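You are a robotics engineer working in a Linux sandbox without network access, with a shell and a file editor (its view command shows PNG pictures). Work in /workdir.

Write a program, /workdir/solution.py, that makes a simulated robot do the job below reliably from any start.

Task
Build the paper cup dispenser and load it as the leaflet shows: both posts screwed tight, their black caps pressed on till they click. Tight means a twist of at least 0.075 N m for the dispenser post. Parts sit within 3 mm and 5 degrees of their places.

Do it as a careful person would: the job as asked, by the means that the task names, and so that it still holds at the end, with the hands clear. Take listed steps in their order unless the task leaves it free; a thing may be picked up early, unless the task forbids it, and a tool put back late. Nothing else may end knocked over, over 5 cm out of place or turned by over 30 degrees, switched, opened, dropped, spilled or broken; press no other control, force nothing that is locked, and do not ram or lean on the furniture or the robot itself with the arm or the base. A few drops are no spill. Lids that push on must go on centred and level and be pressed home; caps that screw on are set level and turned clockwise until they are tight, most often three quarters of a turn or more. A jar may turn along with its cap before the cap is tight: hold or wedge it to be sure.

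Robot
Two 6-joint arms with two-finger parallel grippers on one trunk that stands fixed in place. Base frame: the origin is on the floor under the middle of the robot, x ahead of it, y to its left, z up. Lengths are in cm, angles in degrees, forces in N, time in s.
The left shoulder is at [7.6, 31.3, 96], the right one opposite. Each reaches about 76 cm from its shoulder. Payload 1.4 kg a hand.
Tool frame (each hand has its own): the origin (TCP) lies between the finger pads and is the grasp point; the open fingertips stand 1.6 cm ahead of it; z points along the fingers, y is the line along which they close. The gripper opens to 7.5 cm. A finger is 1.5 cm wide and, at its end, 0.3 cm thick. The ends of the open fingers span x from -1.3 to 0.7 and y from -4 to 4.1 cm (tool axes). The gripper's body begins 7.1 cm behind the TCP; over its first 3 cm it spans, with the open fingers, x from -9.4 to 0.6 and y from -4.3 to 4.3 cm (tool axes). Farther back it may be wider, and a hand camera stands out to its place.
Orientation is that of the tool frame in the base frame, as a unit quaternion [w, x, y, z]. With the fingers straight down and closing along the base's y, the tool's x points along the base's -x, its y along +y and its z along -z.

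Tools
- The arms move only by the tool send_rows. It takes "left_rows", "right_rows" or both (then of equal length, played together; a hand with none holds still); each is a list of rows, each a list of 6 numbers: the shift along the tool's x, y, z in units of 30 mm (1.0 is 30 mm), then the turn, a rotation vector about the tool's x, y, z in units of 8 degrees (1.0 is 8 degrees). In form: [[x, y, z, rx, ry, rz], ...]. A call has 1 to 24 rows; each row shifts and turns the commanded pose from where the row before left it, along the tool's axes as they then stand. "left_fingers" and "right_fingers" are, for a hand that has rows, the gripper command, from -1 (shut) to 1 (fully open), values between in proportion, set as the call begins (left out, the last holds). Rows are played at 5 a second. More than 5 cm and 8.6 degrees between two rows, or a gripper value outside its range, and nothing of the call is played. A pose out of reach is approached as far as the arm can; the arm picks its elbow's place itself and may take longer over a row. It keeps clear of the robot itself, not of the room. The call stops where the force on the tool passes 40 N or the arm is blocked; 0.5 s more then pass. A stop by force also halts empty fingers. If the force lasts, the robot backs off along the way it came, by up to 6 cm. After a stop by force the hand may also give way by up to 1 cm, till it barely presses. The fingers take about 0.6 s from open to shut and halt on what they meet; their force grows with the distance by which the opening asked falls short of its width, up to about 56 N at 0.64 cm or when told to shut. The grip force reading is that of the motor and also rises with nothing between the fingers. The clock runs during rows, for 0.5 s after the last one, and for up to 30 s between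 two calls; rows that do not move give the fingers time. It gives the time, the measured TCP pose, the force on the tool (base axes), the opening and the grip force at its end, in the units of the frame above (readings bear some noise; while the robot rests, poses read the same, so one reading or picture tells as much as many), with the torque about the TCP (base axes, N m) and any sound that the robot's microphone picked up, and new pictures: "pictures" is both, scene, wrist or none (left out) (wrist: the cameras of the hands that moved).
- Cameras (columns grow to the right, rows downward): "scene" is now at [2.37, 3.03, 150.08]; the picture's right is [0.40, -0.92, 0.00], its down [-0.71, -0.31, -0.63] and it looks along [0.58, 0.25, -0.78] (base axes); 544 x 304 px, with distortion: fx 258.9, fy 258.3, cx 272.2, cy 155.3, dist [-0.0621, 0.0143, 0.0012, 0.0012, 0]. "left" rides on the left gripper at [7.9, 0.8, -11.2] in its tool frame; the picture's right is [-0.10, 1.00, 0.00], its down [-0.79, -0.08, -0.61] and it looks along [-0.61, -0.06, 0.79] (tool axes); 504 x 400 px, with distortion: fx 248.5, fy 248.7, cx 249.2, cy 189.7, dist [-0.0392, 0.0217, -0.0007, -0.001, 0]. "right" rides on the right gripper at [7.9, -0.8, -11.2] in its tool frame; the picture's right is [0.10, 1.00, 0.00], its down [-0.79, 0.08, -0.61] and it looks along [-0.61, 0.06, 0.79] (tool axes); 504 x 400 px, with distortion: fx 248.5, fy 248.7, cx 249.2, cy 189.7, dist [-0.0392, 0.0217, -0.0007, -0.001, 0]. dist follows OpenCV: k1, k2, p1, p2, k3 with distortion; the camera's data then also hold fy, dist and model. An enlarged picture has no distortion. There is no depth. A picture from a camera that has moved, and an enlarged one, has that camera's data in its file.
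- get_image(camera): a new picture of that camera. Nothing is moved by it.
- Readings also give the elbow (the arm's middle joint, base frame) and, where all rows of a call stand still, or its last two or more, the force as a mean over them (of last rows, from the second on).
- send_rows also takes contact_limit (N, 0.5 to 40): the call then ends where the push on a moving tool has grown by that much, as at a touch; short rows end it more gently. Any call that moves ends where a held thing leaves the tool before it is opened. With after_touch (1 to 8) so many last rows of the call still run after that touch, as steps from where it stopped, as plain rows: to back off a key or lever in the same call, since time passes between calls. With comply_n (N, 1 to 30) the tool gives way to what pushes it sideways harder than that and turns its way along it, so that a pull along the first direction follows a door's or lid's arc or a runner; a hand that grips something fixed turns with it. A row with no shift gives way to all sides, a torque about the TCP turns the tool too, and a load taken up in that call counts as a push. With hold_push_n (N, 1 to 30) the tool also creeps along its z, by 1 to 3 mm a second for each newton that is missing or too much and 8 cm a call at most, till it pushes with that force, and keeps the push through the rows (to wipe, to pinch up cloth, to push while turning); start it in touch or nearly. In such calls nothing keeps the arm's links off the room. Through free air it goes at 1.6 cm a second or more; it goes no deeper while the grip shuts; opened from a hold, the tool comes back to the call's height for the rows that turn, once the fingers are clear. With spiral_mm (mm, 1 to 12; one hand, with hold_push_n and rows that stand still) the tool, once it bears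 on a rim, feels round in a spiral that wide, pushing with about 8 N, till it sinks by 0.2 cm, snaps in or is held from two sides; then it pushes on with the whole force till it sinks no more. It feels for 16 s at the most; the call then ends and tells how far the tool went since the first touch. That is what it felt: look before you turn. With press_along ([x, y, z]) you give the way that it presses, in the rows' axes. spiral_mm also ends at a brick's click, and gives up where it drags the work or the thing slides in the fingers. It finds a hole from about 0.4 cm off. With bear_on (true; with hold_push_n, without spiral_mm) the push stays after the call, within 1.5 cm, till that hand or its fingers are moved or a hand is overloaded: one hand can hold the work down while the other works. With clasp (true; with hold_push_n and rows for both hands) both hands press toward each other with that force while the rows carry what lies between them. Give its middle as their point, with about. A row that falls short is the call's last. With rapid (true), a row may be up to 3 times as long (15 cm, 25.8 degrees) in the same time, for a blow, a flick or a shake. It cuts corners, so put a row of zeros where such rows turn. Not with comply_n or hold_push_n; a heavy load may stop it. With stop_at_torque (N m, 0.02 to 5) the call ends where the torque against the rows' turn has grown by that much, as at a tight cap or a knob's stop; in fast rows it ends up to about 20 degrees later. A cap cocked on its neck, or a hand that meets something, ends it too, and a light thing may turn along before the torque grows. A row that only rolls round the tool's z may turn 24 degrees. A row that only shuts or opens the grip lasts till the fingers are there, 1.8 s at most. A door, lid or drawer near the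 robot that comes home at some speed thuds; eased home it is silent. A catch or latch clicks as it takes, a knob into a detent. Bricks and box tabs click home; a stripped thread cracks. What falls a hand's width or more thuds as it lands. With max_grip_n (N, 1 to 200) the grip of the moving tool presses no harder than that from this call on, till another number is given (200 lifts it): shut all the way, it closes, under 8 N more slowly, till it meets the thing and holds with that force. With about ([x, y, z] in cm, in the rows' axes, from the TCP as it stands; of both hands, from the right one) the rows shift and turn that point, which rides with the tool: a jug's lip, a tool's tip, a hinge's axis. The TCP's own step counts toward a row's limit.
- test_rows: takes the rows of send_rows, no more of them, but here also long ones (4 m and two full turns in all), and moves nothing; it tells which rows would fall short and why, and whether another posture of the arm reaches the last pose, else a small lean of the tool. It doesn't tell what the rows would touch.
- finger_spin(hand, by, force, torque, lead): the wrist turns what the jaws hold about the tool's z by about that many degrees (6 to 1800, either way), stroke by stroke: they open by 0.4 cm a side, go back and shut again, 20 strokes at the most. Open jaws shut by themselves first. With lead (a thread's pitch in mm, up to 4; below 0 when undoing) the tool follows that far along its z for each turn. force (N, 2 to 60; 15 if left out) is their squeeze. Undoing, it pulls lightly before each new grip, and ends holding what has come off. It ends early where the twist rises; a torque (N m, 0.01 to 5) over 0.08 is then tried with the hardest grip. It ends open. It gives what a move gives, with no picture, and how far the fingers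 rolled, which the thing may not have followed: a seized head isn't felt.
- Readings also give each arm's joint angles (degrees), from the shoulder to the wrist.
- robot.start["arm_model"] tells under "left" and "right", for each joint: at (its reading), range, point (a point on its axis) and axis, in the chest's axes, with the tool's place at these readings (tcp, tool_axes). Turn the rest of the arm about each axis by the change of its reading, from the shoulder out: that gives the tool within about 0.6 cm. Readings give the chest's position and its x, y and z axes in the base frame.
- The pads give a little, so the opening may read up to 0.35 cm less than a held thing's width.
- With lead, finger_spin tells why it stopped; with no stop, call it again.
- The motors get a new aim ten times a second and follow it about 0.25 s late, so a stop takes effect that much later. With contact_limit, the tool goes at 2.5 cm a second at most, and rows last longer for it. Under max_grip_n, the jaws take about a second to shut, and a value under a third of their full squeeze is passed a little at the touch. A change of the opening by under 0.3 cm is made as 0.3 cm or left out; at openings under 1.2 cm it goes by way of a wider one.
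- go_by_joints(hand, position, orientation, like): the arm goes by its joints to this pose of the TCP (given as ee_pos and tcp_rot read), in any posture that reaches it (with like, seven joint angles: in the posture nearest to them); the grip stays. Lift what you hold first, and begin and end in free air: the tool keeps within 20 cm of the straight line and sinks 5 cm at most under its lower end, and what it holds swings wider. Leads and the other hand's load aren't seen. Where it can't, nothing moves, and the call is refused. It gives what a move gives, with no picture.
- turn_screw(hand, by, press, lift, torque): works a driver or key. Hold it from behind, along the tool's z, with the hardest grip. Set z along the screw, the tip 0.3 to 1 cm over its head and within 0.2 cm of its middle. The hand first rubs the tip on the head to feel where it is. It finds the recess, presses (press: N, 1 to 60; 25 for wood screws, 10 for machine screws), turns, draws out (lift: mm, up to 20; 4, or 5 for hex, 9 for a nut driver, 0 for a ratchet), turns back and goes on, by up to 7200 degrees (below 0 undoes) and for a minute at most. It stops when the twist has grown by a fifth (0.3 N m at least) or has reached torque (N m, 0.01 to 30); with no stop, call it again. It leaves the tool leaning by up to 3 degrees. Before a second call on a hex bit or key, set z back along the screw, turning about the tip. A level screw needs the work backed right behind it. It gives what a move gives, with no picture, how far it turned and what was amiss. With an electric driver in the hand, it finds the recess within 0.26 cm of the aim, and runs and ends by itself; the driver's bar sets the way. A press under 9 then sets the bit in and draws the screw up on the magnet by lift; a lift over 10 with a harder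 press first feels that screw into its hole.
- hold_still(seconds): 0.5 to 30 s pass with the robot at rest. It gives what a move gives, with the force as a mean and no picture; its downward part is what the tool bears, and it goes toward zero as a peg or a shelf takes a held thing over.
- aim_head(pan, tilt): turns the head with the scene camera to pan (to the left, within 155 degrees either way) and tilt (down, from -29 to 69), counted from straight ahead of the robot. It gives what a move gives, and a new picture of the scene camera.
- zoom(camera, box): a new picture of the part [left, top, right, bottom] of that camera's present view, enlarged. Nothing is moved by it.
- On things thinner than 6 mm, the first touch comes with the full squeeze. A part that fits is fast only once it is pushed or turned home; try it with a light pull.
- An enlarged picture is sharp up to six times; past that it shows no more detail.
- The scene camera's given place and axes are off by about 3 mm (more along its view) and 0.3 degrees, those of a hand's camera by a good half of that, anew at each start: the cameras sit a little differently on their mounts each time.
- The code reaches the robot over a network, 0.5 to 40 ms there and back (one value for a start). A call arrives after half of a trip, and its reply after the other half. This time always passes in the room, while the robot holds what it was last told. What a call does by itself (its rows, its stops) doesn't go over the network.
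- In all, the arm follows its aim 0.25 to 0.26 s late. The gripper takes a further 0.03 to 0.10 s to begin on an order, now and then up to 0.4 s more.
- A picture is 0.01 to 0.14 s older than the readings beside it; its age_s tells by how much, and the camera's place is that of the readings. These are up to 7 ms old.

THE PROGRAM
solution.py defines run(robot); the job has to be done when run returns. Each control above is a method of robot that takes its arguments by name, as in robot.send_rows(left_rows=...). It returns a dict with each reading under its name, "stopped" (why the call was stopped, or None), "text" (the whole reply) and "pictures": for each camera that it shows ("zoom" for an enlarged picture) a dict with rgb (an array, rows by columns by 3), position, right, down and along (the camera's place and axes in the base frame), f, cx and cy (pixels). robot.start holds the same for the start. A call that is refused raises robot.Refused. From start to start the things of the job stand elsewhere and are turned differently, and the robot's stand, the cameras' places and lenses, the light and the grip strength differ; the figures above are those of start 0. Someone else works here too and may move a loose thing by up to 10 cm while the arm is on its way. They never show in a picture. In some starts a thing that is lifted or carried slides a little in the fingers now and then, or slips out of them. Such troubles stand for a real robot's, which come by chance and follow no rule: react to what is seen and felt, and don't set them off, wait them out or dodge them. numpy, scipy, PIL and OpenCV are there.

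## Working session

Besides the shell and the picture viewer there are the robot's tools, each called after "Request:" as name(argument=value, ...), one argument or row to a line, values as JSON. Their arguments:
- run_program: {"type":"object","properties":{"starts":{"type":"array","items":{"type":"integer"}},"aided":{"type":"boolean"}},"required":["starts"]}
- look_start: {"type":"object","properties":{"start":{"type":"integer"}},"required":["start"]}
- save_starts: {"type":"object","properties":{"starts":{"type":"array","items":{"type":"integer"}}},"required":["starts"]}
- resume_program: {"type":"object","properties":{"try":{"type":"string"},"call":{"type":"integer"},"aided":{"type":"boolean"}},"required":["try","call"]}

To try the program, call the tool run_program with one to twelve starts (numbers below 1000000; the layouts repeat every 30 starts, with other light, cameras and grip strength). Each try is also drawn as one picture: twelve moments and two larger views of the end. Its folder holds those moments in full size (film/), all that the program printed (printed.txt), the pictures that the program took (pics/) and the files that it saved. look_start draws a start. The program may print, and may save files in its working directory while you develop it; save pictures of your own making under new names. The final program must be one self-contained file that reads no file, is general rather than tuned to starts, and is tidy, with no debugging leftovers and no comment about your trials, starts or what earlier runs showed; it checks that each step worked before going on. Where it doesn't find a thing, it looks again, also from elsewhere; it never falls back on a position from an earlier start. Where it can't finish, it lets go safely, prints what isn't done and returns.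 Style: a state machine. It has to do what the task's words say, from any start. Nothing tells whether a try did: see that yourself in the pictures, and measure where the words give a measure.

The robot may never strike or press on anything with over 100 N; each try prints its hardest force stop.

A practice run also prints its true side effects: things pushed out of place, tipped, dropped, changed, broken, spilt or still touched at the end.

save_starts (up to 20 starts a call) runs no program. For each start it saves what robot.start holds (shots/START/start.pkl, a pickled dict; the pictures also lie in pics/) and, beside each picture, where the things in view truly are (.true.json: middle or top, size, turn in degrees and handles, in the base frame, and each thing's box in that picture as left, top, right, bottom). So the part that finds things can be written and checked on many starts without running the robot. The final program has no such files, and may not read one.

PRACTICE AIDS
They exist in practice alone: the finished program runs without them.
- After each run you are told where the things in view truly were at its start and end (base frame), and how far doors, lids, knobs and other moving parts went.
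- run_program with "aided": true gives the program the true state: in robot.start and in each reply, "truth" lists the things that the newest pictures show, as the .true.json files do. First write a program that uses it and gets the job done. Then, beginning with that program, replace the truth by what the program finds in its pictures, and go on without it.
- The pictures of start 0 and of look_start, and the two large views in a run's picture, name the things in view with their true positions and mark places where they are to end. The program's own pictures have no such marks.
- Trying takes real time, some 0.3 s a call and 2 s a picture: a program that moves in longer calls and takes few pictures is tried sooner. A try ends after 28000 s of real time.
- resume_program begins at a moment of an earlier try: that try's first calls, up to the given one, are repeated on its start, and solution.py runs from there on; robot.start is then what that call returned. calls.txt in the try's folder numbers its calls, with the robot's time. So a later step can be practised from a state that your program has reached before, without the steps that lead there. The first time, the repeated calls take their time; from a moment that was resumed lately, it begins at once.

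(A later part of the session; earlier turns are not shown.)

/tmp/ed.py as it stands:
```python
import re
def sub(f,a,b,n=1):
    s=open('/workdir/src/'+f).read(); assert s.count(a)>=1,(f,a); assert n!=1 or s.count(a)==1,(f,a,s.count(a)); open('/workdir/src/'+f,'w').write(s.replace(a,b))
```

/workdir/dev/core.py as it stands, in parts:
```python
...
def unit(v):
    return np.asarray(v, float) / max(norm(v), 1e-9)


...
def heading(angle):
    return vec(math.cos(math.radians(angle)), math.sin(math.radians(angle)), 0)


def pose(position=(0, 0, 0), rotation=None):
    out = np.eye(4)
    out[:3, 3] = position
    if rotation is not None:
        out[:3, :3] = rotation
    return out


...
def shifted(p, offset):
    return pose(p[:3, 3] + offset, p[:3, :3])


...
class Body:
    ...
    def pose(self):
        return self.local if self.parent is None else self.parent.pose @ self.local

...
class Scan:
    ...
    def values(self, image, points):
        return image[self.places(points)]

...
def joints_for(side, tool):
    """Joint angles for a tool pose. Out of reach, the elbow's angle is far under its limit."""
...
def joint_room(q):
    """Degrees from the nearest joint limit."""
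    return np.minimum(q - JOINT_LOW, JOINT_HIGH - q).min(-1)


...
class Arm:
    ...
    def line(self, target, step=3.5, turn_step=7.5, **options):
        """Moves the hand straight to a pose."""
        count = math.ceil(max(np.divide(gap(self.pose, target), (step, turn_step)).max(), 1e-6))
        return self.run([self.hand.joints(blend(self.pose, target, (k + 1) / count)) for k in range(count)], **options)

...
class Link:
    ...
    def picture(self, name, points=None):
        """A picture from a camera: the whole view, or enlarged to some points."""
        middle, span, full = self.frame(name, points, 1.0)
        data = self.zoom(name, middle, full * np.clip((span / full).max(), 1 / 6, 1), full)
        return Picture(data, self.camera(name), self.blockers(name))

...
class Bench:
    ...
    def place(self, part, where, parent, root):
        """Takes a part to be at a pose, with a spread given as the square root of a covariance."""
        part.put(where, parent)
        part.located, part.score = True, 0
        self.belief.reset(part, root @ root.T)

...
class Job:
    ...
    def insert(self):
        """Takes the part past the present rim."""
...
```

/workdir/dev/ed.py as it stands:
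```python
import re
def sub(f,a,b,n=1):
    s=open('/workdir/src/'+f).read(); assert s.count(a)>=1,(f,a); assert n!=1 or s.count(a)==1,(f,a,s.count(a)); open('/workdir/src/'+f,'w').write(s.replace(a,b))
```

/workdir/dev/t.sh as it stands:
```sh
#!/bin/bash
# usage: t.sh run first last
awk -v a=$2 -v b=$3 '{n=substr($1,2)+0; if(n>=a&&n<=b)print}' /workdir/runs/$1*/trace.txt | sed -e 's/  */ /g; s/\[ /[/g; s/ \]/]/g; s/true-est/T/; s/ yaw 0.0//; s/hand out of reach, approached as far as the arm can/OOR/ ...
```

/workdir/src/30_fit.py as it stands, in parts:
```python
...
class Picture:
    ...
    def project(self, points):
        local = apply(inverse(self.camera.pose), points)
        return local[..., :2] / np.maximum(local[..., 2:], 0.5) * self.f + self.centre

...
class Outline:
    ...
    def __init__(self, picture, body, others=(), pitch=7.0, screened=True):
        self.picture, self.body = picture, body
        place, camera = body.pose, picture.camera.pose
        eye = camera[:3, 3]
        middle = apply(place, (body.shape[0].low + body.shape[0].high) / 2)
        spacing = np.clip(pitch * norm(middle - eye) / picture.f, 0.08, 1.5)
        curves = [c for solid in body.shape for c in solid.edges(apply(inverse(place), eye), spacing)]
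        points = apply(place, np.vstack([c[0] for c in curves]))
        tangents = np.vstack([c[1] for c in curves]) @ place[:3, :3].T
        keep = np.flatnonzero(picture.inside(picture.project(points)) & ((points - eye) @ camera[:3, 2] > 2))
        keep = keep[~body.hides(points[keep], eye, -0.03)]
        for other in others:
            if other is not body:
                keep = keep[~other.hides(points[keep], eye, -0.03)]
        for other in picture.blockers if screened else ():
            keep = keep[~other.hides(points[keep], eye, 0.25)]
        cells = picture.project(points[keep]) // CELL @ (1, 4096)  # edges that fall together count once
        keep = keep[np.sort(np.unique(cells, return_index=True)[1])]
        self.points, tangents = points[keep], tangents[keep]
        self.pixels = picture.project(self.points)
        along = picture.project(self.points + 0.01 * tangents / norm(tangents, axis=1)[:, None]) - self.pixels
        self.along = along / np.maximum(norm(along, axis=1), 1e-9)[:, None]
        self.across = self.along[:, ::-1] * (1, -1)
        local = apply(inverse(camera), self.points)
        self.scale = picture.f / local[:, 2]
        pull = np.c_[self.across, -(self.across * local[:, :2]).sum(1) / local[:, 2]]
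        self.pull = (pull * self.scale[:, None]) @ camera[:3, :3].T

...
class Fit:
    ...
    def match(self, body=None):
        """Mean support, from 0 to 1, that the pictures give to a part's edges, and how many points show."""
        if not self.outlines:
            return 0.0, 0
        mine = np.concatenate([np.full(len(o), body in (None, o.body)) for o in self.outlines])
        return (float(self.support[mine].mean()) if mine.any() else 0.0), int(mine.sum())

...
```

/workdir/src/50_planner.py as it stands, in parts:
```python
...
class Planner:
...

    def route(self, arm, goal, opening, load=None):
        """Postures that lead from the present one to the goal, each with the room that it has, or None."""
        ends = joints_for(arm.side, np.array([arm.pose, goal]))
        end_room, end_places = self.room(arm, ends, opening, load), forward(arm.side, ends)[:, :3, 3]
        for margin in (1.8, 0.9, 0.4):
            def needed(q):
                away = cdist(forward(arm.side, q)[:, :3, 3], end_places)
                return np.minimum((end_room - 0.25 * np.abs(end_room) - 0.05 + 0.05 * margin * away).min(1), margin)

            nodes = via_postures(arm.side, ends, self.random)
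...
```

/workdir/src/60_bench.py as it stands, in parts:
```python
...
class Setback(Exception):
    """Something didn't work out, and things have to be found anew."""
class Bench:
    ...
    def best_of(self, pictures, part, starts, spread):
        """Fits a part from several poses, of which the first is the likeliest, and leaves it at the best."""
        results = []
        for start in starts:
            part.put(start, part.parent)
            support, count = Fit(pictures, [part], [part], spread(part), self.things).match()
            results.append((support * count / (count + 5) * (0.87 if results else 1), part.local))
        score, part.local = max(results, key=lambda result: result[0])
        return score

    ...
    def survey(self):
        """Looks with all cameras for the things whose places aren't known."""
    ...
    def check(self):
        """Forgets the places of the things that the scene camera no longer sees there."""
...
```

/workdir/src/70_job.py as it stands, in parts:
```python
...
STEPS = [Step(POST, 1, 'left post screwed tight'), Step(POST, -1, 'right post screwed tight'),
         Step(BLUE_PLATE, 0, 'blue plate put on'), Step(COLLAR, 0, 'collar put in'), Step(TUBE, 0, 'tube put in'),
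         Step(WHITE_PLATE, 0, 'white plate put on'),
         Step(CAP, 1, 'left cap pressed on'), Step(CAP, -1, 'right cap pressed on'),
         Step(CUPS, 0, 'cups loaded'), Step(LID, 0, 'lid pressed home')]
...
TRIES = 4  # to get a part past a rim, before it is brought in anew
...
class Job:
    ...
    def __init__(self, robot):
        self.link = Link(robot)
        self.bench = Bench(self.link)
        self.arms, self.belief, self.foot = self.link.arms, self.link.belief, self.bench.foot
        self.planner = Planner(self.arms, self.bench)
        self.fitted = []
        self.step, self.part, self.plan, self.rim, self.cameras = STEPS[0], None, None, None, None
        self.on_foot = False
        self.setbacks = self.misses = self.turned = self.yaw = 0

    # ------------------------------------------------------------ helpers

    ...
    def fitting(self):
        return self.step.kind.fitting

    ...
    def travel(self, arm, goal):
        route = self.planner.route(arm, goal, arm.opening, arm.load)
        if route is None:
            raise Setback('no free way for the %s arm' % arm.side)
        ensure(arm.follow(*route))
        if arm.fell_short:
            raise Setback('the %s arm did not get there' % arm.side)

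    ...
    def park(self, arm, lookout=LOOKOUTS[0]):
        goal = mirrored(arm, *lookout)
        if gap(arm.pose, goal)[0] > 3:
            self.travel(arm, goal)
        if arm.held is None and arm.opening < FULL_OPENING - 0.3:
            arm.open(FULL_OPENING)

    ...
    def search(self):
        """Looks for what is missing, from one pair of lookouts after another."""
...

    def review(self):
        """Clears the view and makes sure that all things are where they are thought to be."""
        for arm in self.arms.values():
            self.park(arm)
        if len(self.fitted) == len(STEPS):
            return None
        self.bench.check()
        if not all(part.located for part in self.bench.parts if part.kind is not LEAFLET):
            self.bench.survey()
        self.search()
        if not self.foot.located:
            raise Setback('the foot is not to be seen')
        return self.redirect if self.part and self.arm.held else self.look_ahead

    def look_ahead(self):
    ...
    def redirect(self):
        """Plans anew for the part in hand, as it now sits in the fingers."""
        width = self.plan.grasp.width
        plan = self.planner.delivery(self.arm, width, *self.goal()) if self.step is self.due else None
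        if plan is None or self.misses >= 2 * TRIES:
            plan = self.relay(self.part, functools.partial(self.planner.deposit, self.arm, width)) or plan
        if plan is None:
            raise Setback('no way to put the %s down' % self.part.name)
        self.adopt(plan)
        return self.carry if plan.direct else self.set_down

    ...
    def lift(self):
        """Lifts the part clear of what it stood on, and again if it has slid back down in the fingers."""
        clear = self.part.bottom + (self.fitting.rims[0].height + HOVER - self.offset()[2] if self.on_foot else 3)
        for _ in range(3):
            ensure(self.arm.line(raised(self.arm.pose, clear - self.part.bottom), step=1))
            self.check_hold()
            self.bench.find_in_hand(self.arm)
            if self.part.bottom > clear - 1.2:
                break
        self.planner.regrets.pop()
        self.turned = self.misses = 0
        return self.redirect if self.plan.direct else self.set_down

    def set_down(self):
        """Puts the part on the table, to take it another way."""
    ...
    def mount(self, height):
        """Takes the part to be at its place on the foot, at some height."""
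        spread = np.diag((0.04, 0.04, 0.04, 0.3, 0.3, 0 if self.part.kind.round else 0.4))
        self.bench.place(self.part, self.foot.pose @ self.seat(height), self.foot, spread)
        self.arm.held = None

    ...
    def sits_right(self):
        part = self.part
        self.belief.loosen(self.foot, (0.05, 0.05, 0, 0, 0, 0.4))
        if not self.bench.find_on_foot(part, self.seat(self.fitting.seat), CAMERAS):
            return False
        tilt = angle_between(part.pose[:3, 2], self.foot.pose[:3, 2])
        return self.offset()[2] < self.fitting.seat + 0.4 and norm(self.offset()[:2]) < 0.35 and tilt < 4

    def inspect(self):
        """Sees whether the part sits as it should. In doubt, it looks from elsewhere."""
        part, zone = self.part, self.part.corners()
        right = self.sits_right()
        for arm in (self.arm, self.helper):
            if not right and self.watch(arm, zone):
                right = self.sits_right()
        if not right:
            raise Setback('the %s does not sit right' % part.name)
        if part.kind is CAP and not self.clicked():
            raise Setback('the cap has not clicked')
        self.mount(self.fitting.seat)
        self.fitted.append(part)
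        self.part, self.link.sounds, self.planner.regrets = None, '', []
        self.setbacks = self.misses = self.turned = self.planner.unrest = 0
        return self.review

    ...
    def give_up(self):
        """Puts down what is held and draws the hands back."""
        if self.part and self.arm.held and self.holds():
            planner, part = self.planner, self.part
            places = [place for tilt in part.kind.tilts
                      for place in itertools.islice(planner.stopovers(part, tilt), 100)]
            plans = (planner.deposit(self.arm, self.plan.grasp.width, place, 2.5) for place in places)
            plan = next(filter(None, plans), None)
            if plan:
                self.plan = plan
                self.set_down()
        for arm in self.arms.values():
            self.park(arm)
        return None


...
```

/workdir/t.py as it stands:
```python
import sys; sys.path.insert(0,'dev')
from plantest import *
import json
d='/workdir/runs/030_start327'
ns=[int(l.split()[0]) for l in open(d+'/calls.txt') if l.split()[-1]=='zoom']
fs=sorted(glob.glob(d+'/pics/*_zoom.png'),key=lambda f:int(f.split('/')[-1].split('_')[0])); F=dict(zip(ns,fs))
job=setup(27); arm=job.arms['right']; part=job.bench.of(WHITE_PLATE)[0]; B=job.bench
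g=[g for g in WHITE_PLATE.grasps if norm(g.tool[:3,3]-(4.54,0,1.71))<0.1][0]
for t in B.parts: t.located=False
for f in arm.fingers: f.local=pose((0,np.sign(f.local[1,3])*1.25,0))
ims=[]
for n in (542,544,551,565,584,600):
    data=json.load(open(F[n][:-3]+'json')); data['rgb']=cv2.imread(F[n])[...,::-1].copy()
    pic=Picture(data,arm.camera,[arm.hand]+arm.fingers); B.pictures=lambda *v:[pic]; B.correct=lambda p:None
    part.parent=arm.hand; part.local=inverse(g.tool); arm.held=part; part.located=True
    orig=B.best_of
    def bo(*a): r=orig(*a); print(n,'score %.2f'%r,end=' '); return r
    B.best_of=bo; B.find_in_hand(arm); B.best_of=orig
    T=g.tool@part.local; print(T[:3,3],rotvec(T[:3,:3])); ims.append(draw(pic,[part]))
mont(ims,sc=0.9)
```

```bash
cd /workdir; sed -i 's/^CELL = .*/PATCH = 3.0/; s/ \/\/ CELL @/ \/\/ PATCH @/' src/30_fit.py; for c in 2.0 3.0 4.0 5.0; do sed -i "s/^PATCH = .*/PATCH = $c/" src/30_fit.py; echo cell $c; OMP_NUM_THREADS=1 python t.py; done; sed -n 85,140p src/35_scan.py
```

```text
cell 2.0
542 score 0.66 [ 0.05 -0.01 -0.23] [ 0.15 -0.25 -0.34]
544 score 0.60 [ 0.05  0.   -0.24] [ 0.01 -0.29 -0.31]
551 score 0.52 [ 0.37  0.02 -0.07] [-2.5   4.11 -0.85]
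565 score 0.63 [ 0.07 -0.01 -0.25] [ 0.04 -0.7  -0.45]
584 score 0.51 [0.84 0.22 0.15] [ 1.55  3.05 -0.94]
600 score 0.52 [-0.17  0.04  0.3 ] [ 0.3   2.32 -0.08]
cell 3.0
542 score 0.66 [ 0.05 -0.01 -0.23] [ 0.18 -0.27 -0.34]
544 score 0.61 [ 0.05 -0.   -0.24] [-0.02 -0.3  -0.37]
551 score 0.49 [ 0.34  0.01 -0.08] [-2.48  4.09 -1.15]
565 score 0.56 [ 0.07 -0.01 -0.25] [ 0.04 -0.7  -0.44]
584 score 0.50 [ 0.05  0.   -0.28] [ 0.12 -0.73 -0.23]
600 score 0.50 [ 0.05 -0.01 -0.26] [ 0.17 -0.39 -0.43]
cell 4.0
542 score 0.66 [ 0.05 -0.   -0.23] [ 0.21 -0.25 -0.3 ]
544 score 0.53 [ 0.06 -0.   -0.24] [-0.01 -0.27 -0.36]
551 score 0.51 [ 0.39 -0.   -0.07] [-2.34  4.08 -0.62]
565 score 0.57 [ 0.07 -0.01 -0.26] [ 0.05 -0.68 -0.46]
584 score 0.51 [ 0.06  0.   -0.29] [ 0.17 -0.72 -0.25]
600 score 0.50 [ 0.06 -0.   -0.26] [ 0.16 -0.39 -0.43]
cell 5.0
542 score 0.67 [ 0.05 -0.   -0.23] [ 0.21 -0.28 -0.33]
544 score 0.51 [ 0.03 -0.01 -0.24] [-0.11 -0.26 -0.45]
551 score 0.47 [ 0.06 -0.   -0.26] [ 0.14 -0.25 -0.35]
565 score 0.58 [ 0.06 -0.   -0.25] [ 0.11 -0.68 -0.37]
584 score 0.51 [ 0.05  0.01 -0.28] [ 0.13 -0.7  -0.22]
600 score 0.49 [ 0.06 -0.01 -0.26] [ 0.2  -0.41 -0.5 ]

    def places(self, points):
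        pixels = np.clip(self.picture.project(points) + 0.5, 0, self.picture.size - 1).astype(int)
        columns, rows = np.moveaxis(pixels, -1, 0)
        return rows, columns

    def values(self, image, points):
        return image[self.places(points)]

    def prepare(self, kind):
        """Gets ready for one kind. The hands, the known parts and the rims of boards and foot are masked."""
        self.mask = self.covered(self.picture.blockers + [thing for thing in self.known if thing.kind.grasps])
        self.free = cv2.resize(np.uint8(~self.mask), None, fx=COARSE, fy=COARSE, interpolation=cv2.INTER_NEAREST)
        for thing in self.known:
            if thing.kind in (BOARD, FOOT):
                for pixel in Outline(self.picture, thing, pitch=2, screened=False).pixels:
                    cv2.circle(self.free, np.rint(pixel).astype(int).tolist(), 3, 0, -1)
        self.blur = int(0.5 * kind.step * self.scale) * 2 + 3
        self.colours = likeness(self.tones, kind.colours)
        slopes = self.slopes * self.free[:self.tones.shape[0], :self.tones.shape[1]]
        self.edges = np.array([cv2.dilate(layer, np.ones((self.blur, self.blur))) for layer in slopes])
        self.hints = cv2.blur(self.colours * cv2.blur(self.edges.max(0), (2 * self.blur,) * 2) / 255, (self.blur,) * 2)
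        self.clutter = cv2.blur(self.edges.mean(0, np.float32), (5 * self.blur,) * 2)

    def colour(self, part):
        """How well a part's colour suits it and stands out from what is around it, and the share of it that shows."""
        core = apply(part.pose, part.kind.core)
        shown = self.shows(core, self.mask)
        if not shown.any():
            return 0, 0
        corners, ways = self.picture.project(apply(part.pose, part.shape[0].corners)), circle(0, 0, 1, count=20)
        margin = 0.6 * self.picture.f / norm(part.middle - self.picture.camera.position)
        around = corners[(corners @ ways.T).argmax(0)] + ways * margin
        inside, spread = self.values(self.tones, core[shown]), np.multiply(part.kind.colours[0][1], 0.4)
        blends = likeness(self.picture.sample(self.tones, around[None]), [(np.median(inside, 0), spread)]).mean()
        return likeness(inside, part.kind.colours).mean() * max(1 - 1.3 * blends, 0.03), shown.mean()

    def edginess(self, part, shifts):
        """The strength of the edges along a part's outline, for each of some shifts of it and each point that shows."""
        outline = Outline(self.picture, part, pitch=max(part.kind.size * self.scale / 18, 3), screened=False)
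        angles = np.arctan2(outline.across[:, 1], outline.across[:, 0])
        ways = np.rint(angles * DIRECTIONS / np.pi).astype(int) % DIRECTIONS
        shown = self.shows(outline.points, self.mask) if len(shifts) == 1 else slice(None)
        places = self.places(outline.points[shown] + shifts[:, None])
        return (self.edges[(ways[shown], *places)] - 0.6 * self.clutter[places]) / 255

    def guesses(self, kind, spots):
        """Parts, resting on some of the spots, that suit both colours and edges, the best first."""
        spots, out = spots[self.picture.inside(self.picture.project(spots))], []
        reach = int(0.5 * kind.size * self.scale) | 1
        hints = cv2.dilate(self.hints, np.ones((reach, reach)))
        for rest in kind.rests:
            likely = spots[self.values(hints, spots + apply(rest, (0, 0, kind.height / 2))) > 0.2]
            blocks = np.floor(likely[:, :2] / max(kind.size, 10)) @ (1, 100)
            for block, yaw in itertools.product(np.unique(blocks), kind.yaws(rest, 3 * kind.step)):
                near = likely[blocks == block]
```

```bash
cd /workdir; python - <<'E'
import sys; sys.path.insert(0,'dev')
from ed import sub
sub('30_fit.py',"""        cells = picture.project(points[keep]) // PATCH @ (1, 4096)  # edges that fall together count once
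        keep = keep[np.sort(np.unique(cells, return_index=True)[1])]
""","""        if isinstance(body.shape[0], Slab) and abs(unit(middle - eye) @ place[:3, 2]) < 0.3:
            patches = picture.project(points[keep]) // (0.75 * pitch) @ (1, 4096)
            keep = keep[np.unique(patches, return_index=True)[1]]  # seen edge on, edges that fall together count once
""")
sub('30_fit.py',"PATCH = 5.0\n","")
E
OMP_NUM_THREADS=1 python t.py; grep -n "^[A-Z_, ]* = " src/*.py | sed 's/.*:\([A-Z_, ]*\) = .*/\1/' | tr ',' '\n' | tr -d ' ' | sort | uniq -d
```

```text
542 score 0.64 [ 0.05  0.   -0.23] [ 0.19 -0.24 -0.26]
544 score 0.46 [ 0.03 -0.01 -0.24] [ 0.07 -0.34 -0.36]
551 score 0.44 [ 0.39 -0.01 -0.07] [-2.44  4.05 -0.88]
565 score 0.58 [ 0.07 -0.01 -0.26] [ 0.07 -0.68 -0.45]
584 score 0.50 [ 0.05 -0.   -0.28] [ 0.19 -0.7  -0.26]
600 score 0.50 [ 0.06 -0.01 -0.26] [ 0.21 -0.44 -0.47]
```

```bash
cd /workdir; python - <<'E'
import sys; sys.path.insert(0,'dev')
from ed import sub
sub('60_bench.py',"""        for start in starts:
            part.put(start, part.parent)
            support, count = Fit(pictures, [part], [part], spread(part), self.things).match()
            results.append((support * count / (count + 5) * (0.87 if results else 1), part.local))
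""","""        for start, search in [(starts[0], False)] + [(start, True) for start in starts]:
            part.put(start, part.parent)
            support, count = Fit(pictures, [part], [part], spread(part), self.things, search).match()
            results.append((support * count / (count + 5) * (1 if start is starts[0] else 0.87), part.local))
""")
sub('70_job.py',"""        self.setbacks = self.misses = self.turned = self.yaw = 0
""","""        self.setbacks = self.misses = self.turned = self.yaw = 0
        self.setbacks_before_pick = 0
""")
sub('70_job.py',"""        if plan is None or self.misses >= 2 * TRIES:
""","""        if plan is None or self.setbacks - self.setbacks_before_pick >= 3:
""")
sub('70_job.py',"""        self.turned = self.misses = 0
        return self.redirect""","""        self.turned, self.misses, self.setbacks_before_pick = 0, 0, self.setbacks
        return self.redirect""")
sub('70_job.py',"""    def review(self):
        \"\"\"Clears the view and makes sure that all things are where they are thought to be.\"\"\"
        for arm in self.arms.values():
            self.park(arm)
        if len(self.fitted) == len(STEPS):
            return None
        self.bench.check()
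        if not all(part.located for part in self.bench.parts if part.kind is not LEAFLET):
            self.bench.survey()
        self.search()
        if not self.foot.located:
            raise Setback('the foot is not to be seen')
        return self.redirect if self.part and self.arm.held else self.look_ahead
""","""    def take_stock(self):
        \"\"\"Clears the view and makes sure that all things are where they are thought to be.\"\"\"
        for arm in self.arms.values():
            self.park(arm)
        self.bench.check()
        if not all(part.located for part in self.bench.parts if part.kind is not LEAFLET):
            self.bench.survey()
        self.search()
        if not self.foot.located:
            raise Setback('the foot is not to be seen')

    def review(self):
        if len(self.fitted) == len(STEPS):
            return self.withdraw
        self.take_stock()
        return self.redirect if self.part and self.arm.held else self.look_ahead

    def withdraw(self):
        for arm in self.arms.values():
            self.park(arm)
        return None
""")
sub('70_job.py',"""        \"\"\"Sees whether the part sits as it should. In doubt, it looks from elsewhere.\"\"\"
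""","""        \"\"\"Sees whether the part sits as it should. In doubt, it looks from elsewhere, and whether the foot has moved.\"\"\"
""")
sub('70_job.py',"""        if not right:
            raise Setback('the %s does not sit right' % part.name)
""","""        if not right and not part.located:
            self.mount(self.fitting.seat)
            self.take_stock()
            right = self.sits_right()
        if not right:
            raise Setback('the %s does not sit right' % part.name)
""")
sub('70_job.py',"""                self.set_down()
        for arm in self.arms.values():
            self.park(arm)
        return None
""","""                self.set_down()
        return self.withdraw
""")
E
OMP_NUM_THREADS=1 python t.py
```

```text
542 score 0.64 [ 0.05  0.   -0.23] [ 0.19 -0.24 -0.26]
544 score 0.46 [ 0.03 -0.01 -0.24] [ 0.07 -0.34 -0.36]
551 score 0.44 [ 0.39 -0.01 -0.07] [-2.44  4.05 -0.88]
565 score 0.58 [ 0.07 -0.01 -0.26] [ 0.07 -0.68 -0.45]
584 score 0.50 [ 0.05 -0.   -0.28] [ 0.19 -0.7  -0.26]
600 score 0.50 [ 0.06 -0.01 -0.26] [ 0.21 -0.44 -0.47]
```

```bash
cd /workdir; sed -i 's/part.parent=arm.hand; part.local=inverse(g.tool); arm.held/part.parent=arm.hand; part.local=inverse(g.tool) if n==542 else part.local; arm.held/' t.py; python - <<'E'
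import sys; sys.path.insert(0,'dev')
from ed import sub
sub('50_planner.py',"""    def route(self, arm, goal, opening, load=None):
""","""    def way_out(self, arm):
        \"\"\"The end of the short, straight move that best frees an arm from a tight place, if it is in one.\"\"\"
        ways = [0 * UP, UP, -arm.pose[:3, 2]] + [unit(UP + heading(angle)) for angle in range(0, 360, 60)]
        paths = np.array([[shifted(arm.pose, way * length) for length in (1, 2.5, 4)] for way in ways])
        q = joints_for(arm.side, paths)
        room = np.minimum(self.room(arm, q.reshape(-1, 6), arm.opening, arm.load), 1).reshape(len(ways), -1)
        return paths[np.argmax(room.sum(1) - 10 * (joint_room(q).min(1) < 0)), -1]

    def route(self, arm, goal, opening, load=None):
""")
sub('70_job.py',"""        if route is None:
            raise Setback('no free way for the %s arm' % arm.side)
""","""        if route is None:
            arm.line(self.planner.way_out(arm), step=1)
            raise Setback('no free way for the %s arm' % arm.side)
""")
E
OMP_NUM_THREADS=1 python t.py; cat dev/exp.py; cat dev/driver.py; cmp dev/driver.py solution.py
```

```text
542 score 0.64 [ 0.05  0.   -0.23] [ 0.19 -0.24 -0.26]
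544 score 0.62 [ 0.05 -0.   -0.24] [-0.03 -0.27 -0.4 ]
551 score 0.58 [ 0.05 -0.01 -0.25] [ 0.1  -0.29 -0.43]
565 score 0.67 [ 0.07 -0.01 -0.26] [ 0.07 -0.67 -0.48]
584 score 0.57 [ 0.06 -0.   -0.28] [ 0.2  -0.7  -0.34]
600 score 0.57 [ 0.06 -0.   -0.26] [ 0.21 -0.42 -0.4 ]
from devjob import *
def go(robot): drive(robot,until=lambda j:j.setbacks>3)
import sys; sys.path.insert(0,'/workdir/dev')
from exp import go
def run(robot): go(robot)
```

Request:
run_program(
  starts=[338,357,351,354,355,330,339,359],
  aided=true,
)

```text
start 338: the program ran to its end; ended at 1178 s after 960 calls; force stops 0; side effects: none; picture: runs/032_start338/film.png
truly, at the start (base frame, cm): dispenser foot middle [52.8, 2.0, 74.1], turned -69.0 degrees; blue ring plate middle [49.2, 31.2, 75.0], turned 0.0 degrees; rubber collar middle [50.0, 21.2, 74.9], turned 26.0 degrees; clear dispenser tube middle [70.8, 11.8, 75.7], turned 50.0 degrees; white ring plate middle [49.3, -29.0, 75.0], turned 0.0 degrees; tasting cup stack middle [63.0, -16.6, 79.4], turned 118.0 degrees; dispenser lid middle [52.3, -18.0, 75.2], turned -90.0 degrees; dispenser post middle [62.7, 32.7, 83.1], turned -90.0 degrees; dispenser post middle [62.8, -30.5, 83.1], turned -90.0 degrees; post cap middle [38.0, 17.0, 73.8], turned 82.0 degrees; post cap middle [38.2, -18.6, 73.8], turned -94.0 degrees; first dispenser parts board middle [53.2, 25.7, 73.9], turned -90.0 degrees
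truly, at the end (base frame, cm): dispenser foot middle [52.8, 1.9, 74.1], turned -70.0 degrees; blue ring plate middle [52.8, 1.9, 81.8], turned -70.0 degrees; rubber collar middle [52.8, 2.0, 82.5], turned 0.0 degrees; clear dispenser tube middle [52.8, 1.9, 87.6], turned -91.0 degrees; white ring plate middle [52.8, 1.9, 91.0], turned 110.0 degrees; tasting cup stack middle [52.8, 2.0, 84.1], turned 135.0 degrees; dispenser lid middle [52.8, 2.0, 93.3], turned -70.0 degrees; dispenser post middle [51.0, 6.8, 83.5], turned -119.0 degrees; dispenser post middle [54.5, -3.0, 83.5], turned -63.0 degrees; post cap middle [51.0, 6.8, 92.4], turned 157.0 degrees; post cap middle [54.5, -3.0, 92.4], turned 163.0 degrees; first dispenser parts board middle [53.1, 25.8, 73.9], turned -90.0 degrees; second dispenser parts board middle [53.3, -23.5, 73.9], turned -90.0 degrees
[682] inspect: Setback: the cap has not clicked.
[960 1178s] END fitted 10
calls 960 real 2534 cpu 157 MB 360 {'aim_head': 2, 'send_rows': 1904, 'zoom': 333}

start 357: the program ran to its end; ended at 828 s after 598 calls; force stops 0; side effects: cups tube on the floor; cups high is still touched; picture: runs/032_start357/film.png
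truly, at the start (base frame, cm): dispenser foot middle [51.4, -5.9, 74.1], turned -85.0 degrees; blue ring plate middle [49.3, 27.0, 75.0], turned 0.0 degrees; rubber collar middle [52.3, 16.0, 74.9], turned -90.0 degrees; clear dispenser tube middle [72.1, 12.0, 78.0], turned -115.0 degrees; white ring plate middle [49.3, -34.0, 75.0], turned 0.0 degrees; tasting cup stack middle [66.4, -22.4, 79.4], turned -141.0 degrees; dispenser lid middle [49.2, -24.8, 75.2], turned -38.0 degrees; dispenser post middle [62.8, 28.5, 83.1], turned -90.0 degrees; dispenser post middle [62.8, -35.5, 83.1], turned -90.0 degrees; post cap middle [41.3, 6.6, 74.0], turned 67.0 degrees; post cap middle [41.1, -13.5, 74.0], turned 80.0 degrees; first dispenser parts board middle [53.3, 21.5, 73.9], turned -90.0 degrees; second dispenser parts board middle [53.3, -28.5, 73.9], turned -90.0 degrees
truly, at the end (base frame, cm): dispenser foot middle [50.2, -6.9, 74.1], turned -73.0 degrees; blue ring plate middle [50.2, -6.9, 81.8], turned -73.0 degrees; rubber collar middle [39.1, 1.7, 74.1], turned 70.0 degrees; clear dispenser tube middle [-66.3, -113.3, 2.7], turned -90.0 degrees; white ring plate middle [22.7, -47.2, 99.3], turned 35.0 degrees; tasting cup stack middle [66.4, -22.4, 79.4], turned -141.0 degrees; dispenser lid middle [49.2, -24.8, 75.2], turned -38.0 degrees; dispenser post middle [48.7, -1.9, 83.5], turned -111.0 degrees; dispenser post middle [51.7, -11.9, 83.5], turned -41.0 degrees; post cap middle [41.3, 6.6, 74.0], turned 67.0 degrees; post cap middle [32.4, 2.8, 74.0], turned 36.0 degrees; second dispenser parts board middle [53.3, -28.5, 73.9], turned -90.0 degrees; first dispenser parts board middle [53.3, 21.5, 73.9], turned -90.0 degrees
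[551] align: Setback: the white plate has slid in the fingers.
[554 818s]    ! ['heard: thud, thud, thud', 'stopped in row 22 (right hand): the arm was blocked; the commanded pose is now the measured one']
[554] review: Setback: a move was stopped in row 22 (right hand): the arm was blocked.
[561 818s]   check board 0.73 board 0.61 foot 0.38 LOST lid 0.63 cups 0.46 cap 0.49 cap 0.00 LOST
[576] redirect: Setback: no way to put the white plate down.
[583 818s]   check board 0.72 board 0.61 foot 0.39 LOST lid 0.63 cups 0.46 cap 0.48 cap 0.28
[598] redirect: Setback: no way to put the white plate down.
[598 818s] END fitted 5
calls 598 real 1818 cpu 148 MB 362 {'aim_head': 2, 'send_rows': 1231, 'zoom': 297}

start 351: the program ran to its end; ended at 1088 s after 889 calls; force stops 0; side effects: none; picture: runs/032_start351/film.png
truly, at the start (base frame, cm): dispenser foot middle [45.2, 7.7, 74.1], turned -84.0 degrees; blue ring plate middle [39.3, 42.0, 75.0], turned 0.0 degrees; rubber collar middle [42.3, 31.0, 74.9], turned -90.0 degrees; clear dispenser tube middle [53.8, 28.0, 78.8], turned 129.0 degrees; white ring plate middle [39.3, -19.0, 75.0], turned 0.0 degrees; tasting cup stack middle [62.3, -5.5, 78.6], turned -84.0 degrees; dispenser lid middle [45.2, -9.0, 75.2], turned 5.0 degrees; dispenser post middle [52.8, 43.5, 83.1], turned -90.0 degrees; dispenser post middle [52.8, -20.5, 83.1], turned -90.0 degrees; post cap middle [35.8, 36.1, 74.8], turned -1.0 degrees; post cap middle [30.2, -4.9, 74.8], turned 43.0 degrees; second dispenser parts board middle [43.3, -13.5, 73.9], turned -90.0 degrees; first dispenser parts board middle [43.3, 36.5, 73.9], turned -90.0 degrees
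truly, at the end (base frame, cm): dispenser foot middle [45.3, 7.9, 74.1], turned -83.0 degrees; blue ring plate middle [45.3, 7.9, 81.8], turned -83.0 degrees; rubber collar middle [45.4, 7.9, 82.5], turned -127.0 degrees; clear dispenser tube middle [45.4, 7.9, 87.6], turned 95.0 degrees; white ring plate middle [45.3, 7.8, 91.0], turned 97.0 degrees; tasting cup stack middle [45.5, 7.9, 84.0], turned -59.0 degrees; dispenser lid middle [45.4, 7.9, 93.3], turned 19.0 degrees; dispenser post middle [44.7, 13.0, 83.5], turned -131.0 degrees; dispenser post middle [45.9, 2.7, 83.5], turned -54.0 degrees; post cap middle [44.7, 13.0, 92.4], turned -35.0 degrees; post cap middle [45.9, 2.7, 92.4], turned 75.0 degrees; first dispenser parts board middle [43.3, 36.5, 73.9], turned -90.0 degrees
[158] carry: Setback: the post has slid in the fingers.
[167 301s]   check board 0.70 LOST board 0.76 foot 0.65 blue plate 0.68 lid 0.01 LOST white plate 0.23 LOST cups 0.57 collar 0.63 cap 0.42 cap 0.00 LOST tube 0.30
[360 608s]    ! ['stopped in row 4 (left hand): the held thing left the tool; the commanded pose is now the measured one']
[360] carry: Setback: a move was stopped in row 4 (left hand): the held thing left the tool.
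[889 1088s] END fitted 10
calls 889 real 2431 cpu 182 MB 362 {'aim_head': 2, 'send_rows': 1736, 'zoom': 358}

start 354: the program ran to its end; ended at 1079 s after 901 calls; force stops 0; side effects: none; picture: runs/032_start354/film.png
truly, at the start (base frame, cm): dispenser foot middle [46.8, 13.0, 74.1], turned -89.0 degrees; blue ring plate middle [43.6, 41.9, 75.0], turned -3.0 degrees; rubber collar middle [42.8, 31.7, 74.9], turned 21.0 degrees; clear dispenser tube middle [55.3, 36.0, 78.8], turned 55.0 degrees; white ring plate middle [44.3, -19.0, 75.0], turned 0.0 degrees; tasting cup stack middle [56.3, 12.4, 75.4], turned -42.0 degrees; dispenser lid middle [41.3, -7.6, 75.2], turned -84.0 degrees; dispenser post middle [57.2, 42.7, 83.1], turned -93.0 degrees; dispenser post middle [57.8, -20.5, 83.1], turned -90.0 degrees; post cap middle [34.2, 26.3, 74.8], turned 138.0 degrees; post cap middle [35.5, -9.4, 74.8], turned -87.0 degrees; second dispenser parts board middle [48.3, -13.5, 73.9], turned -90.0 degrees; first dispenser parts board middle [47.3, 36.2, 73.9], turned -93.0 degrees
truly, at the end (base frame, cm): dispenser foot middle [46.9, 13.0, 74.1], turned -89.0 degrees; blue ring plate middle [46.9, 13.0, 81.8], turned -89.0 degrees; rubber collar middle [46.8, 13.0, 82.5], turned -20.0 degrees; clear dispenser tube middle [46.9, 13.1, 87.6], turned 5.0 degrees; white ring plate middle [46.9, 13.0, 91.0], turned 91.0 degrees; tasting cup stack middle [46.9, 13.0, 84.0], turned -121.0 degrees; dispenser lid middle [46.9, 13.0, 93.3], turned -53.0 degrees; dispenser post middle [46.8, 18.2, 83.5], turned -120.0 degrees; dispenser post middle [47.0, 7.8, 83.5], turned -49.0 degrees; post cap middle [46.8, 18.2, 92.4],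 turned 129.0 degrees; post cap middle [47.0, 7.8, 92.4], turned -65.0 degrees; first dispenser parts board middle [47.3, 36.2, 73.9], turned -93.0 degrees
[163 292s]    ! ['left hand out of reach, approached as far as the arm can: row 4 (row 4: joint 4 at its end (1 is at the shoulder); short by 1.1 cm and 5.0 degrees)']
[163] set_down: Setback: the left arm did not get there.
[191 322s]   check board 0.70 board 0.70 foot 0.66 blue plate 0.59 lid 0.66 white plate 0.64 cups 0.39 LOST collar 0.53 cap 0.34 cap 0.29 tube 0.28 post 0.44
[901 1079s] END fitted 10
calls 901 real 2366 cpu 180 MB 379 {'aim_head': 3, 'send_rows': 1668, 'zoom': 355}

start 355: the program ran to its end; ended at 1009 s after 795 calls; force stops 0; side effects: none; picture: runs/032_start355/film.png
truly, at the start (base frame, cm): dispenser foot middle [42.4, -0.7, 74.1], turned -73.0 degrees; blue ring plate middle [39.3, 27.0, 75.0], turned 0.0 degrees; rubber collar middle [43.9, 17.3, 74.9], turned 149.0 degrees; clear dispenser tube middle [60.7, 11.6, 78.0], turned 85.0 degrees; white ring plate middle [36.2, -32.8, 75.0], turned -5.0 degrees; tasting cup stack middle [51.0, -22.7, 79.4], turned 39.0 degrees; dispenser lid middle [37.6, -23.0, 75.2], turned 98.0 degrees; dispenser post middle [52.8, 28.5, 83.1], turned -90.0 degrees; dispenser post middle [49.5, -35.5, 83.1], turned -95.0 degrees; post cap middle [28.6, 18.7, 74.0], turned -95.0 degrees; post cap middle [28.9, -26.1, 74.8], turned 94.0 degrees; second dispenser parts board middle [40.7, -27.7, 73.9], turned -95.0 degrees; first dispenser parts board middle [43.3, 21.5, 73.9], turned -90.0 degrees
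truly, at the end (base frame, cm): dispenser foot middle [42.4, -0.7, 74.1], turned -73.0 degrees; blue ring plate middle [42.4, -0.7, 81.8], turned -73.0 degrees; rubber collar middle [42.3, -0.7, 82.5], turned 135.0 degrees; clear dispenser tube middle [42.4, -0.7, 87.6], turned 61.0 degrees; white ring plate middle [42.4, -0.7, 91.0], turned 107.0 degrees; tasting cup stack middle [42.4, -0.8, 84.0], turned 66.0 degrees; dispenser lid middle [42.4, -0.7, 93.3], turned 124.0 degrees; dispenser post middle [40.9, 4.3, 83.5], turned -126.0 degrees; dispenser post middle [43.9, -5.7, 83.5], turned -44.0 degrees; post cap middle [40.9, 4.3, 92.4], turned 111.0 degrees; post cap middle [43.9, -5.7, 92.4], turned 92.0 degrees; second dispenser parts board middle [40.7, -27.6, 73.9], turned -95.0 degrees; first dispenser parts board middle [43.3, 21.5, 73.9], turned -90.0 degrees
[795 1009s] END fitted 10
calls 795 real 2105 cpu 144 MB 350 {'aim_head': 2, 'send_rows': 1505, 'zoom': 318}

start 330: the program ran to its end; ended at 1160 s after 885 calls; force stops 0; side effects: none; picture: runs/032_start330/film.png
truly, at the start (base frame, cm): dispenser foot middle [54.8, 16.5, 74.1], turned -90.0 degrees; blue ring plate middle [49.3, 47.0, 75.0], turned 0.0 degrees; rubber collar middle [52.3, 36.0, 74.9], turned -90.0 degrees; clear dispenser tube middle [69.2, 39.4, 78.4], turned 72.0 degrees; white ring plate middle [49.3, -14.0, 75.0], turned 0.0 degrees; tasting cup stack middle [71.0, 2.6, 78.6], turned -23.0 degrees; dispenser lid middle [50.4, -2.2, 75.2], turned -24.0 degrees; dispenser post middle [62.8, 48.5, 83.1], turned -90.0 degrees; dispenser post middle [62.8, -15.5, 83.1], turned -90.0 degrees; post cap middle [45.4, 26.1, 74.0], turned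 -112.0 degrees; post cap middle [49.7, 6.4, 74.0], turned -138.0 degrees; first dispenser parts board middle [53.3, 41.5, 73.9], turned -90.0 degrees; second dispenser parts board middle [53.3, -8.5, 73.9], turned -90.0 degrees
truly, at the end (base frame, cm): dispenser foot middle [54.8, 16.5, 74.1], turned -91.0 degrees; blue ring plate middle [54.8, 16.4, 81.8], turned -91.0 degrees; rubber collar middle [54.8, 16.5, 82.5], turned -130.0 degrees; clear dispenser tube middle [54.9, 16.5, 87.6], turned 50.0 degrees; white ring plate middle [54.8, 16.5, 91.0], turned -91.0 degrees; tasting cup stack middle [54.9, 16.4, 84.0], turned -40.0 degrees; dispenser lid middle [54.9, 16.4, 93.3], turned 5.0 degrees; dispenser post middle [54.8, 21.7, 83.5], turned -117.0 degrees; dispenser post middle [54.7, 11.3, 83.5], turned -61.0 degrees; post cap middle [54.8, 21.7, 92.4], turned -113.0 degrees; post cap middle [54.7, 11.3, 92.4], turned -129.0 degrees; first dispenser parts board middle [53.3, 41.5, 73.9], turned -90.0 degrees
[885 1160s] END fitted 10
calls 885 real 2470 cpu 177 MB 353 {'aim_head': 3, 'send_rows': 1853, 'zoom': 308}

start 339: the program ran to its end; ended at 1100 s after 857 calls; force stops 0; side effects: none; picture: runs/032_start339/film.png
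truly, at the start (base frame, cm): dispenser foot middle [47.6, 13.1, 74.1], turned -112.0 degrees; blue ring plate middle [44.3, 42.0, 75.0], turned 0.0 degrees; rubber collar middle [47.3, 31.0, 74.9], turned -90.0 degrees; clear dispenser tube middle [67.5, 33.2, 78.0], turned -55.0 degrees; white ring plate middle [44.3, -19.0, 75.0], turned 0.0 degrees; tasting cup stack middle [66.7, -3.5, 78.6], turned -127.0 degrees; dispenser lid middle [47.5, -9.9, 75.2], turned -98.0 degrees; dispenser post middle [57.8, 43.5, 83.1], turned -90.0 degrees; dispenser post middle [57.8, -20.5, 83.1], turned -90.0 degrees; post cap middle [32.9, 33.0, 73.8], turned 81.0 degrees; post cap middle [36.0, 0.2, 74.0], turned 82.0 degrees; first dispenser parts board middle [48.3, 36.5, 73.9], turned -90.0 degrees
truly, at the end (base frame, cm): dispenser foot middle [48.4, 13.3, 74.1], turned -119.0 degrees; blue ring plate middle [48.4, 13.3, 81.8], turned 61.0 degrees; rubber collar middle [48.4, 13.3, 82.5], turned -83.0 degrees; clear dispenser tube middle [48.4, 13.3, 87.6], turned -83.0 degrees; white ring plate middle [48.4, 13.3, 91.0], turned 61.0 degrees; tasting cup stack middle [66.7, -3.5, 78.6], turned -127.0 degrees; dispenser lid middle [47.5, -9.9, 75.2], turned -98.0 degrees; dispenser post middle [50.9, 17.8, 83.5], turned -120.0 degrees; dispenser post middle [45.9, 8.7, 83.5], turned -60.0 degrees; post cap middle [39.4, -15.3, 74.8], turned -154.0 degrees; second dispenser parts board middle [48.3, -13.5, 73.9], turned -90.0 degrees
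[526] pick: Setback: the cap is not where it was.
[702] insert: Setback: the cap does not go in.
[838] insert: Setback: the cap does not go in.
[857 1100s] END fitted 6
calls 857 real 2680 cpu 140 MB 365 {'aim_head': 2, 'send_rows': 2076, 'zoom': 329}

start 359: the program ran to its end; ended at 1233 s after 943 calls; force stops 0; side effects: none; picture: runs/032_start359/film.png
truly, at the start (base frame, cm): dispenser foot middle [50.5, 12.2, 74.1], turned -86.0 degrees; blue ring plate middle [45.2, 46.2, 75.0], turned 2.0 degrees; rubber collar middle [42.6, 35.9, 74.9], turned -173.0 degrees; clear dispenser tube middle [62.3, 39.5, 78.8], turned -36.0 degrees; white ring plate middle [44.3, -14.0, 75.0], turned 0.0 degrees; tasting cup stack middle [66.9, -9.1, 76.5], turned -137.0 degrees; dispenser lid middle [44.7, -4.2, 75.2], turned -121.0 degrees; dispenser post middle [58.7, 48.1, 83.1], turned -88.0 degrees; dispenser post middle [57.8, -15.5, 83.1], turned -90.0 degrees; post cap middle [36.5, 41.1, 74.8], turned 161.0 degrees; post cap middle [33.1, -0.1, 73.8], turned -92.0 degrees; first dispenser parts board middle [49.4, 40.9, 73.9], turned -88.0 degrees; second dispenser parts board middle [48.3, -8.5, 73.9], turned -90.0 degrees
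truly, at the end (base frame, cm): dispenser foot middle [50.6, 12.2, 74.1], turned -86.0 degrees; blue ring plate middle [50.7, 12.2, 81.8], turned -86.0 degrees; rubber collar middle [50.6, 12.2, 82.5], turned 143.0 degrees; clear dispenser tube middle [50.6, 12.2, 87.6], turned -92.0 degrees; white ring plate middle [50.6, 12.2, 91.0], turned -86.0 degrees; tasting cup stack middle [50.6, 12.2, 84.0], turned -115.0 degrees; dispenser lid middle [50.6, 12.2, 93.3], turned -108.0 degrees; dispenser post middle [50.3, 17.4, 83.5], turned -123.0 degrees; dispenser post middle [51.0, 7.0, 83.5], turned -57.0 degrees; post cap middle [50.3, 17.4, 92.4], turned 135.0 degrees; post cap middle [51.0, 7.0, 92.4], turned 145.0 degrees; first dispenser parts board middle [49.4, 40.9, 73.9], turned -88.0 degrees
[943 1233s] END fitted 10
calls 943 real 2544 cpu 156 MB 370 {'aim_head': 2, 'send_rows': 1913, 'zoom': 340}
```

```bash
cd /workdir; n=$(grep "PICK white plate" runs/032_start357/trace.txt | head -1 | sed 's/^\[\([0-9]*\).*/\1/'); dev/t.sh 032_start357 $n 556 200
```

```text
[505 761s] best_of white plate 0.74 from first 0.05 0.1 T [-0.8 -0.02 -0.03] tilt 0 z0 1.6
[505 761s] look ['s5', 'l6', 'r5'] all 0.64 foot 0.59/54 moved [-0. 0. -0.] 0.0 T [-0.61 -0.1 1.13] tilt 0 z0 0.0
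[505 761s] PICK white plate right w 2.6 at [4.62 0. 1.1] tilt 49 cost 4.6 
[509 770s] look ['r1', 'r2'] all 0.76 white plate 0.82/495 moved [-0.04 -0.01 0.01] 0.1 T [-0.72 -0.05 -0.07] tilt 0 z0 1.6
[511 771s] look ['r1'] all 0.74 white plate 0.80/233 moved [-0.01 -0. -0.] 0.0 T [-0.71 -0.05 -0.07] tilt 0 z0 1.6
[517 776s] settle False miss [-0.08 0.04 -0.] lag [-0.2 -0.48 -0.09 0.09 0.3 0.3]
[518 778s] LIFT opening 2.51
[520 779s] best_of white plate 0.65 from first 0.03 0.6 T [-0.82 -0.03 -0.11] tilt 0 z0 4.4
[520 779s] look ['r1'] all 0.68 white plate 0.66/191 moved [-0.03 0.07 -0.02] 0.1 off [-27.82 4.39 4.63] lean 0.2 yaw 84.7 T [-0.79 -0.1 -0.09] tilt 0 z0 4.4
[520 779s] REDIRECT
[520 779s] CARRY white plate right w 2.6 at [4.72 0.06 1.19] tilt 49 cost 2.1 
[522 784s] best_of white plate 0.65 from first 0.01 0.1 T [1.12 0.66 6.45] tilt 12 z0 27.0
[522 784s] look ['r1'] all 0.55 white plate 0.67/192 moved [-0. -0.01 -0.03] 0.1 off [0.27 0.19 21.65] lean 1.0 yaw 0.1 T [1.12 0.67 6.48] tilt 12 z0 27.0
[524 784s] look ['r1', 's4'] all 0.53 white plate 0.49/268 moved [-0.07 -0.03 -0.01] 0.1 off [0.25 0.26 21.65] lean 1.0 T [1.39 0.8 7.98] tilt 16 z0 28.1
[526 784s] look ['r1', 's5'] all 0.52 white plate 0.49/282 moved [-0.03 -0.01 -0.] 0.1 off [0.24 0.29 21.64] lean 1.0 yaw 0.1 T [1.52 0.81 8.69] tilt 18 z0 28.7
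[528 790s] look ['l1'] all 0.35 white plate 0.10/34 moved [-0. -0. -0.04] 0.1 off [0.44 -0.29 23.08] lean 4.0 yaw 0.1 T [-3.02 -1.03 -1.15] tilt 4 z0 21.5
[530 790s] best_of white plate 0.37 from first 0.01 0.1 T [-3.02 -1.03 -1.14] tilt 4 z0 21.5
[530 790s] look ['r1', 'l4'] all 0.36 white plate 0.38/344 moved [0.02 -0.03 0.08] 0.1 off [0.42 -0.3 23.15] lean 4.0 yaw 0.1 T [-3.04 -1. -1.22] tilt 4 z0 21.5
[530 790s] ALIGN
[533 793s] look ['r1', 'l4'] all 0.41 white plate 0.41/337 moved [0. 0.01 -0.03] 0.2 off [0.05 -0.32 22.54] lean 3.4 yaw 0.3 T [-2.59 -0.84 -0.8] tilt 4 z0 21.4
[539 799s] settle False off [0.31 -0.37 20.98] lean 2.2 yaw 0.3 miss [-0.35 -0.34 -0.82] lag [-0.11 3.27 0.2 3.1 -1.88 -0.19]
[541 799s] look ['r1', 'l4'] all 0.37 white plate 0.39/338 moved [0.13 -0. 0.13] 1.4 off [0.3 -0.5 21.11] lean 1.7 yaw 0.4 T [-3.05 -1.02 -1.48] tilt 1 z0 19.5
[547 805s] settle False off [0.1 0.32 20.63] lean 2.4 yaw -0.0 miss [0.32 -0.07 -0.48] lag [0.39 4.85 1.38 -0.13 -4.02 0.42]
[549 805s] look ['r1', 'l3'] all 0.28 white plate 0.18/323 moved [0.01 -0.01 0.15] 1.1 off [0.09 0.31 20.78] lean 1.4 yaw 0.1 T [-2.18 -0.84 -1.05] tilt 3 z0 19.4
[551 805s] best_of white plate 0.32 from first 2.47 28.9 T [-4.36 -1.46 -1.64] tilt 4 z0 19.3
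[551 805s] look ['r1', 'l3'] all 0.27 white plate 0.36/112 moved [0.02 -0.07 -0.02] 0.5 off [0.73 -1.98 21.45] lean 3.2 yaw 29.1 T [-4.39 -1.39 -1.62] tilt 4 z0 19.3
[551 805s] SETBACK in align white plate the white plate has slid in the fingers
[551 805s] RECOVER
[552 805s] best_of white plate 0.47 from first 0.29 3.9 T [-4.76 -1.24 -1.47] tilt 5 z0 19.1
[552 805s] look ['r1'] all 0.19 white plate 0.49/102 moved [0.05 -0.01 -0.03] 0.3 off [0.74 -2.18 21.19] lean 4.6 yaw 31.4 T [-4.81 -1.23 -1.44] tilt 5 z0 19.1
[552 805s] REVIEW
[554 818s] ! ['heard: thud, thud, thud', 'stopped in row 22 (right hand): the arm was blocked; the commanded pose is now the measured one']
[554 818s] SETBACK in review white plate a move was stopped in row 22 (right hand): the arm was blocked
[554 818s] RECOVER
[555 818s] best_of white plate 0.33 from first 2.47 28.1 T [-5.88 5.68 -7.15] tilt 29 z0 16.1
[555 818s] look ['r1'] all 0.16 white plate 0.44/93 moved [-0.12 0.01 0.02] 1.3 off [-38.63 31.97 26.74] lean 15.6 yaw -58.4 T [-5.76 5.68 -7.17] tilt 29 z0 16.1
[555 818s] REVIEW
```

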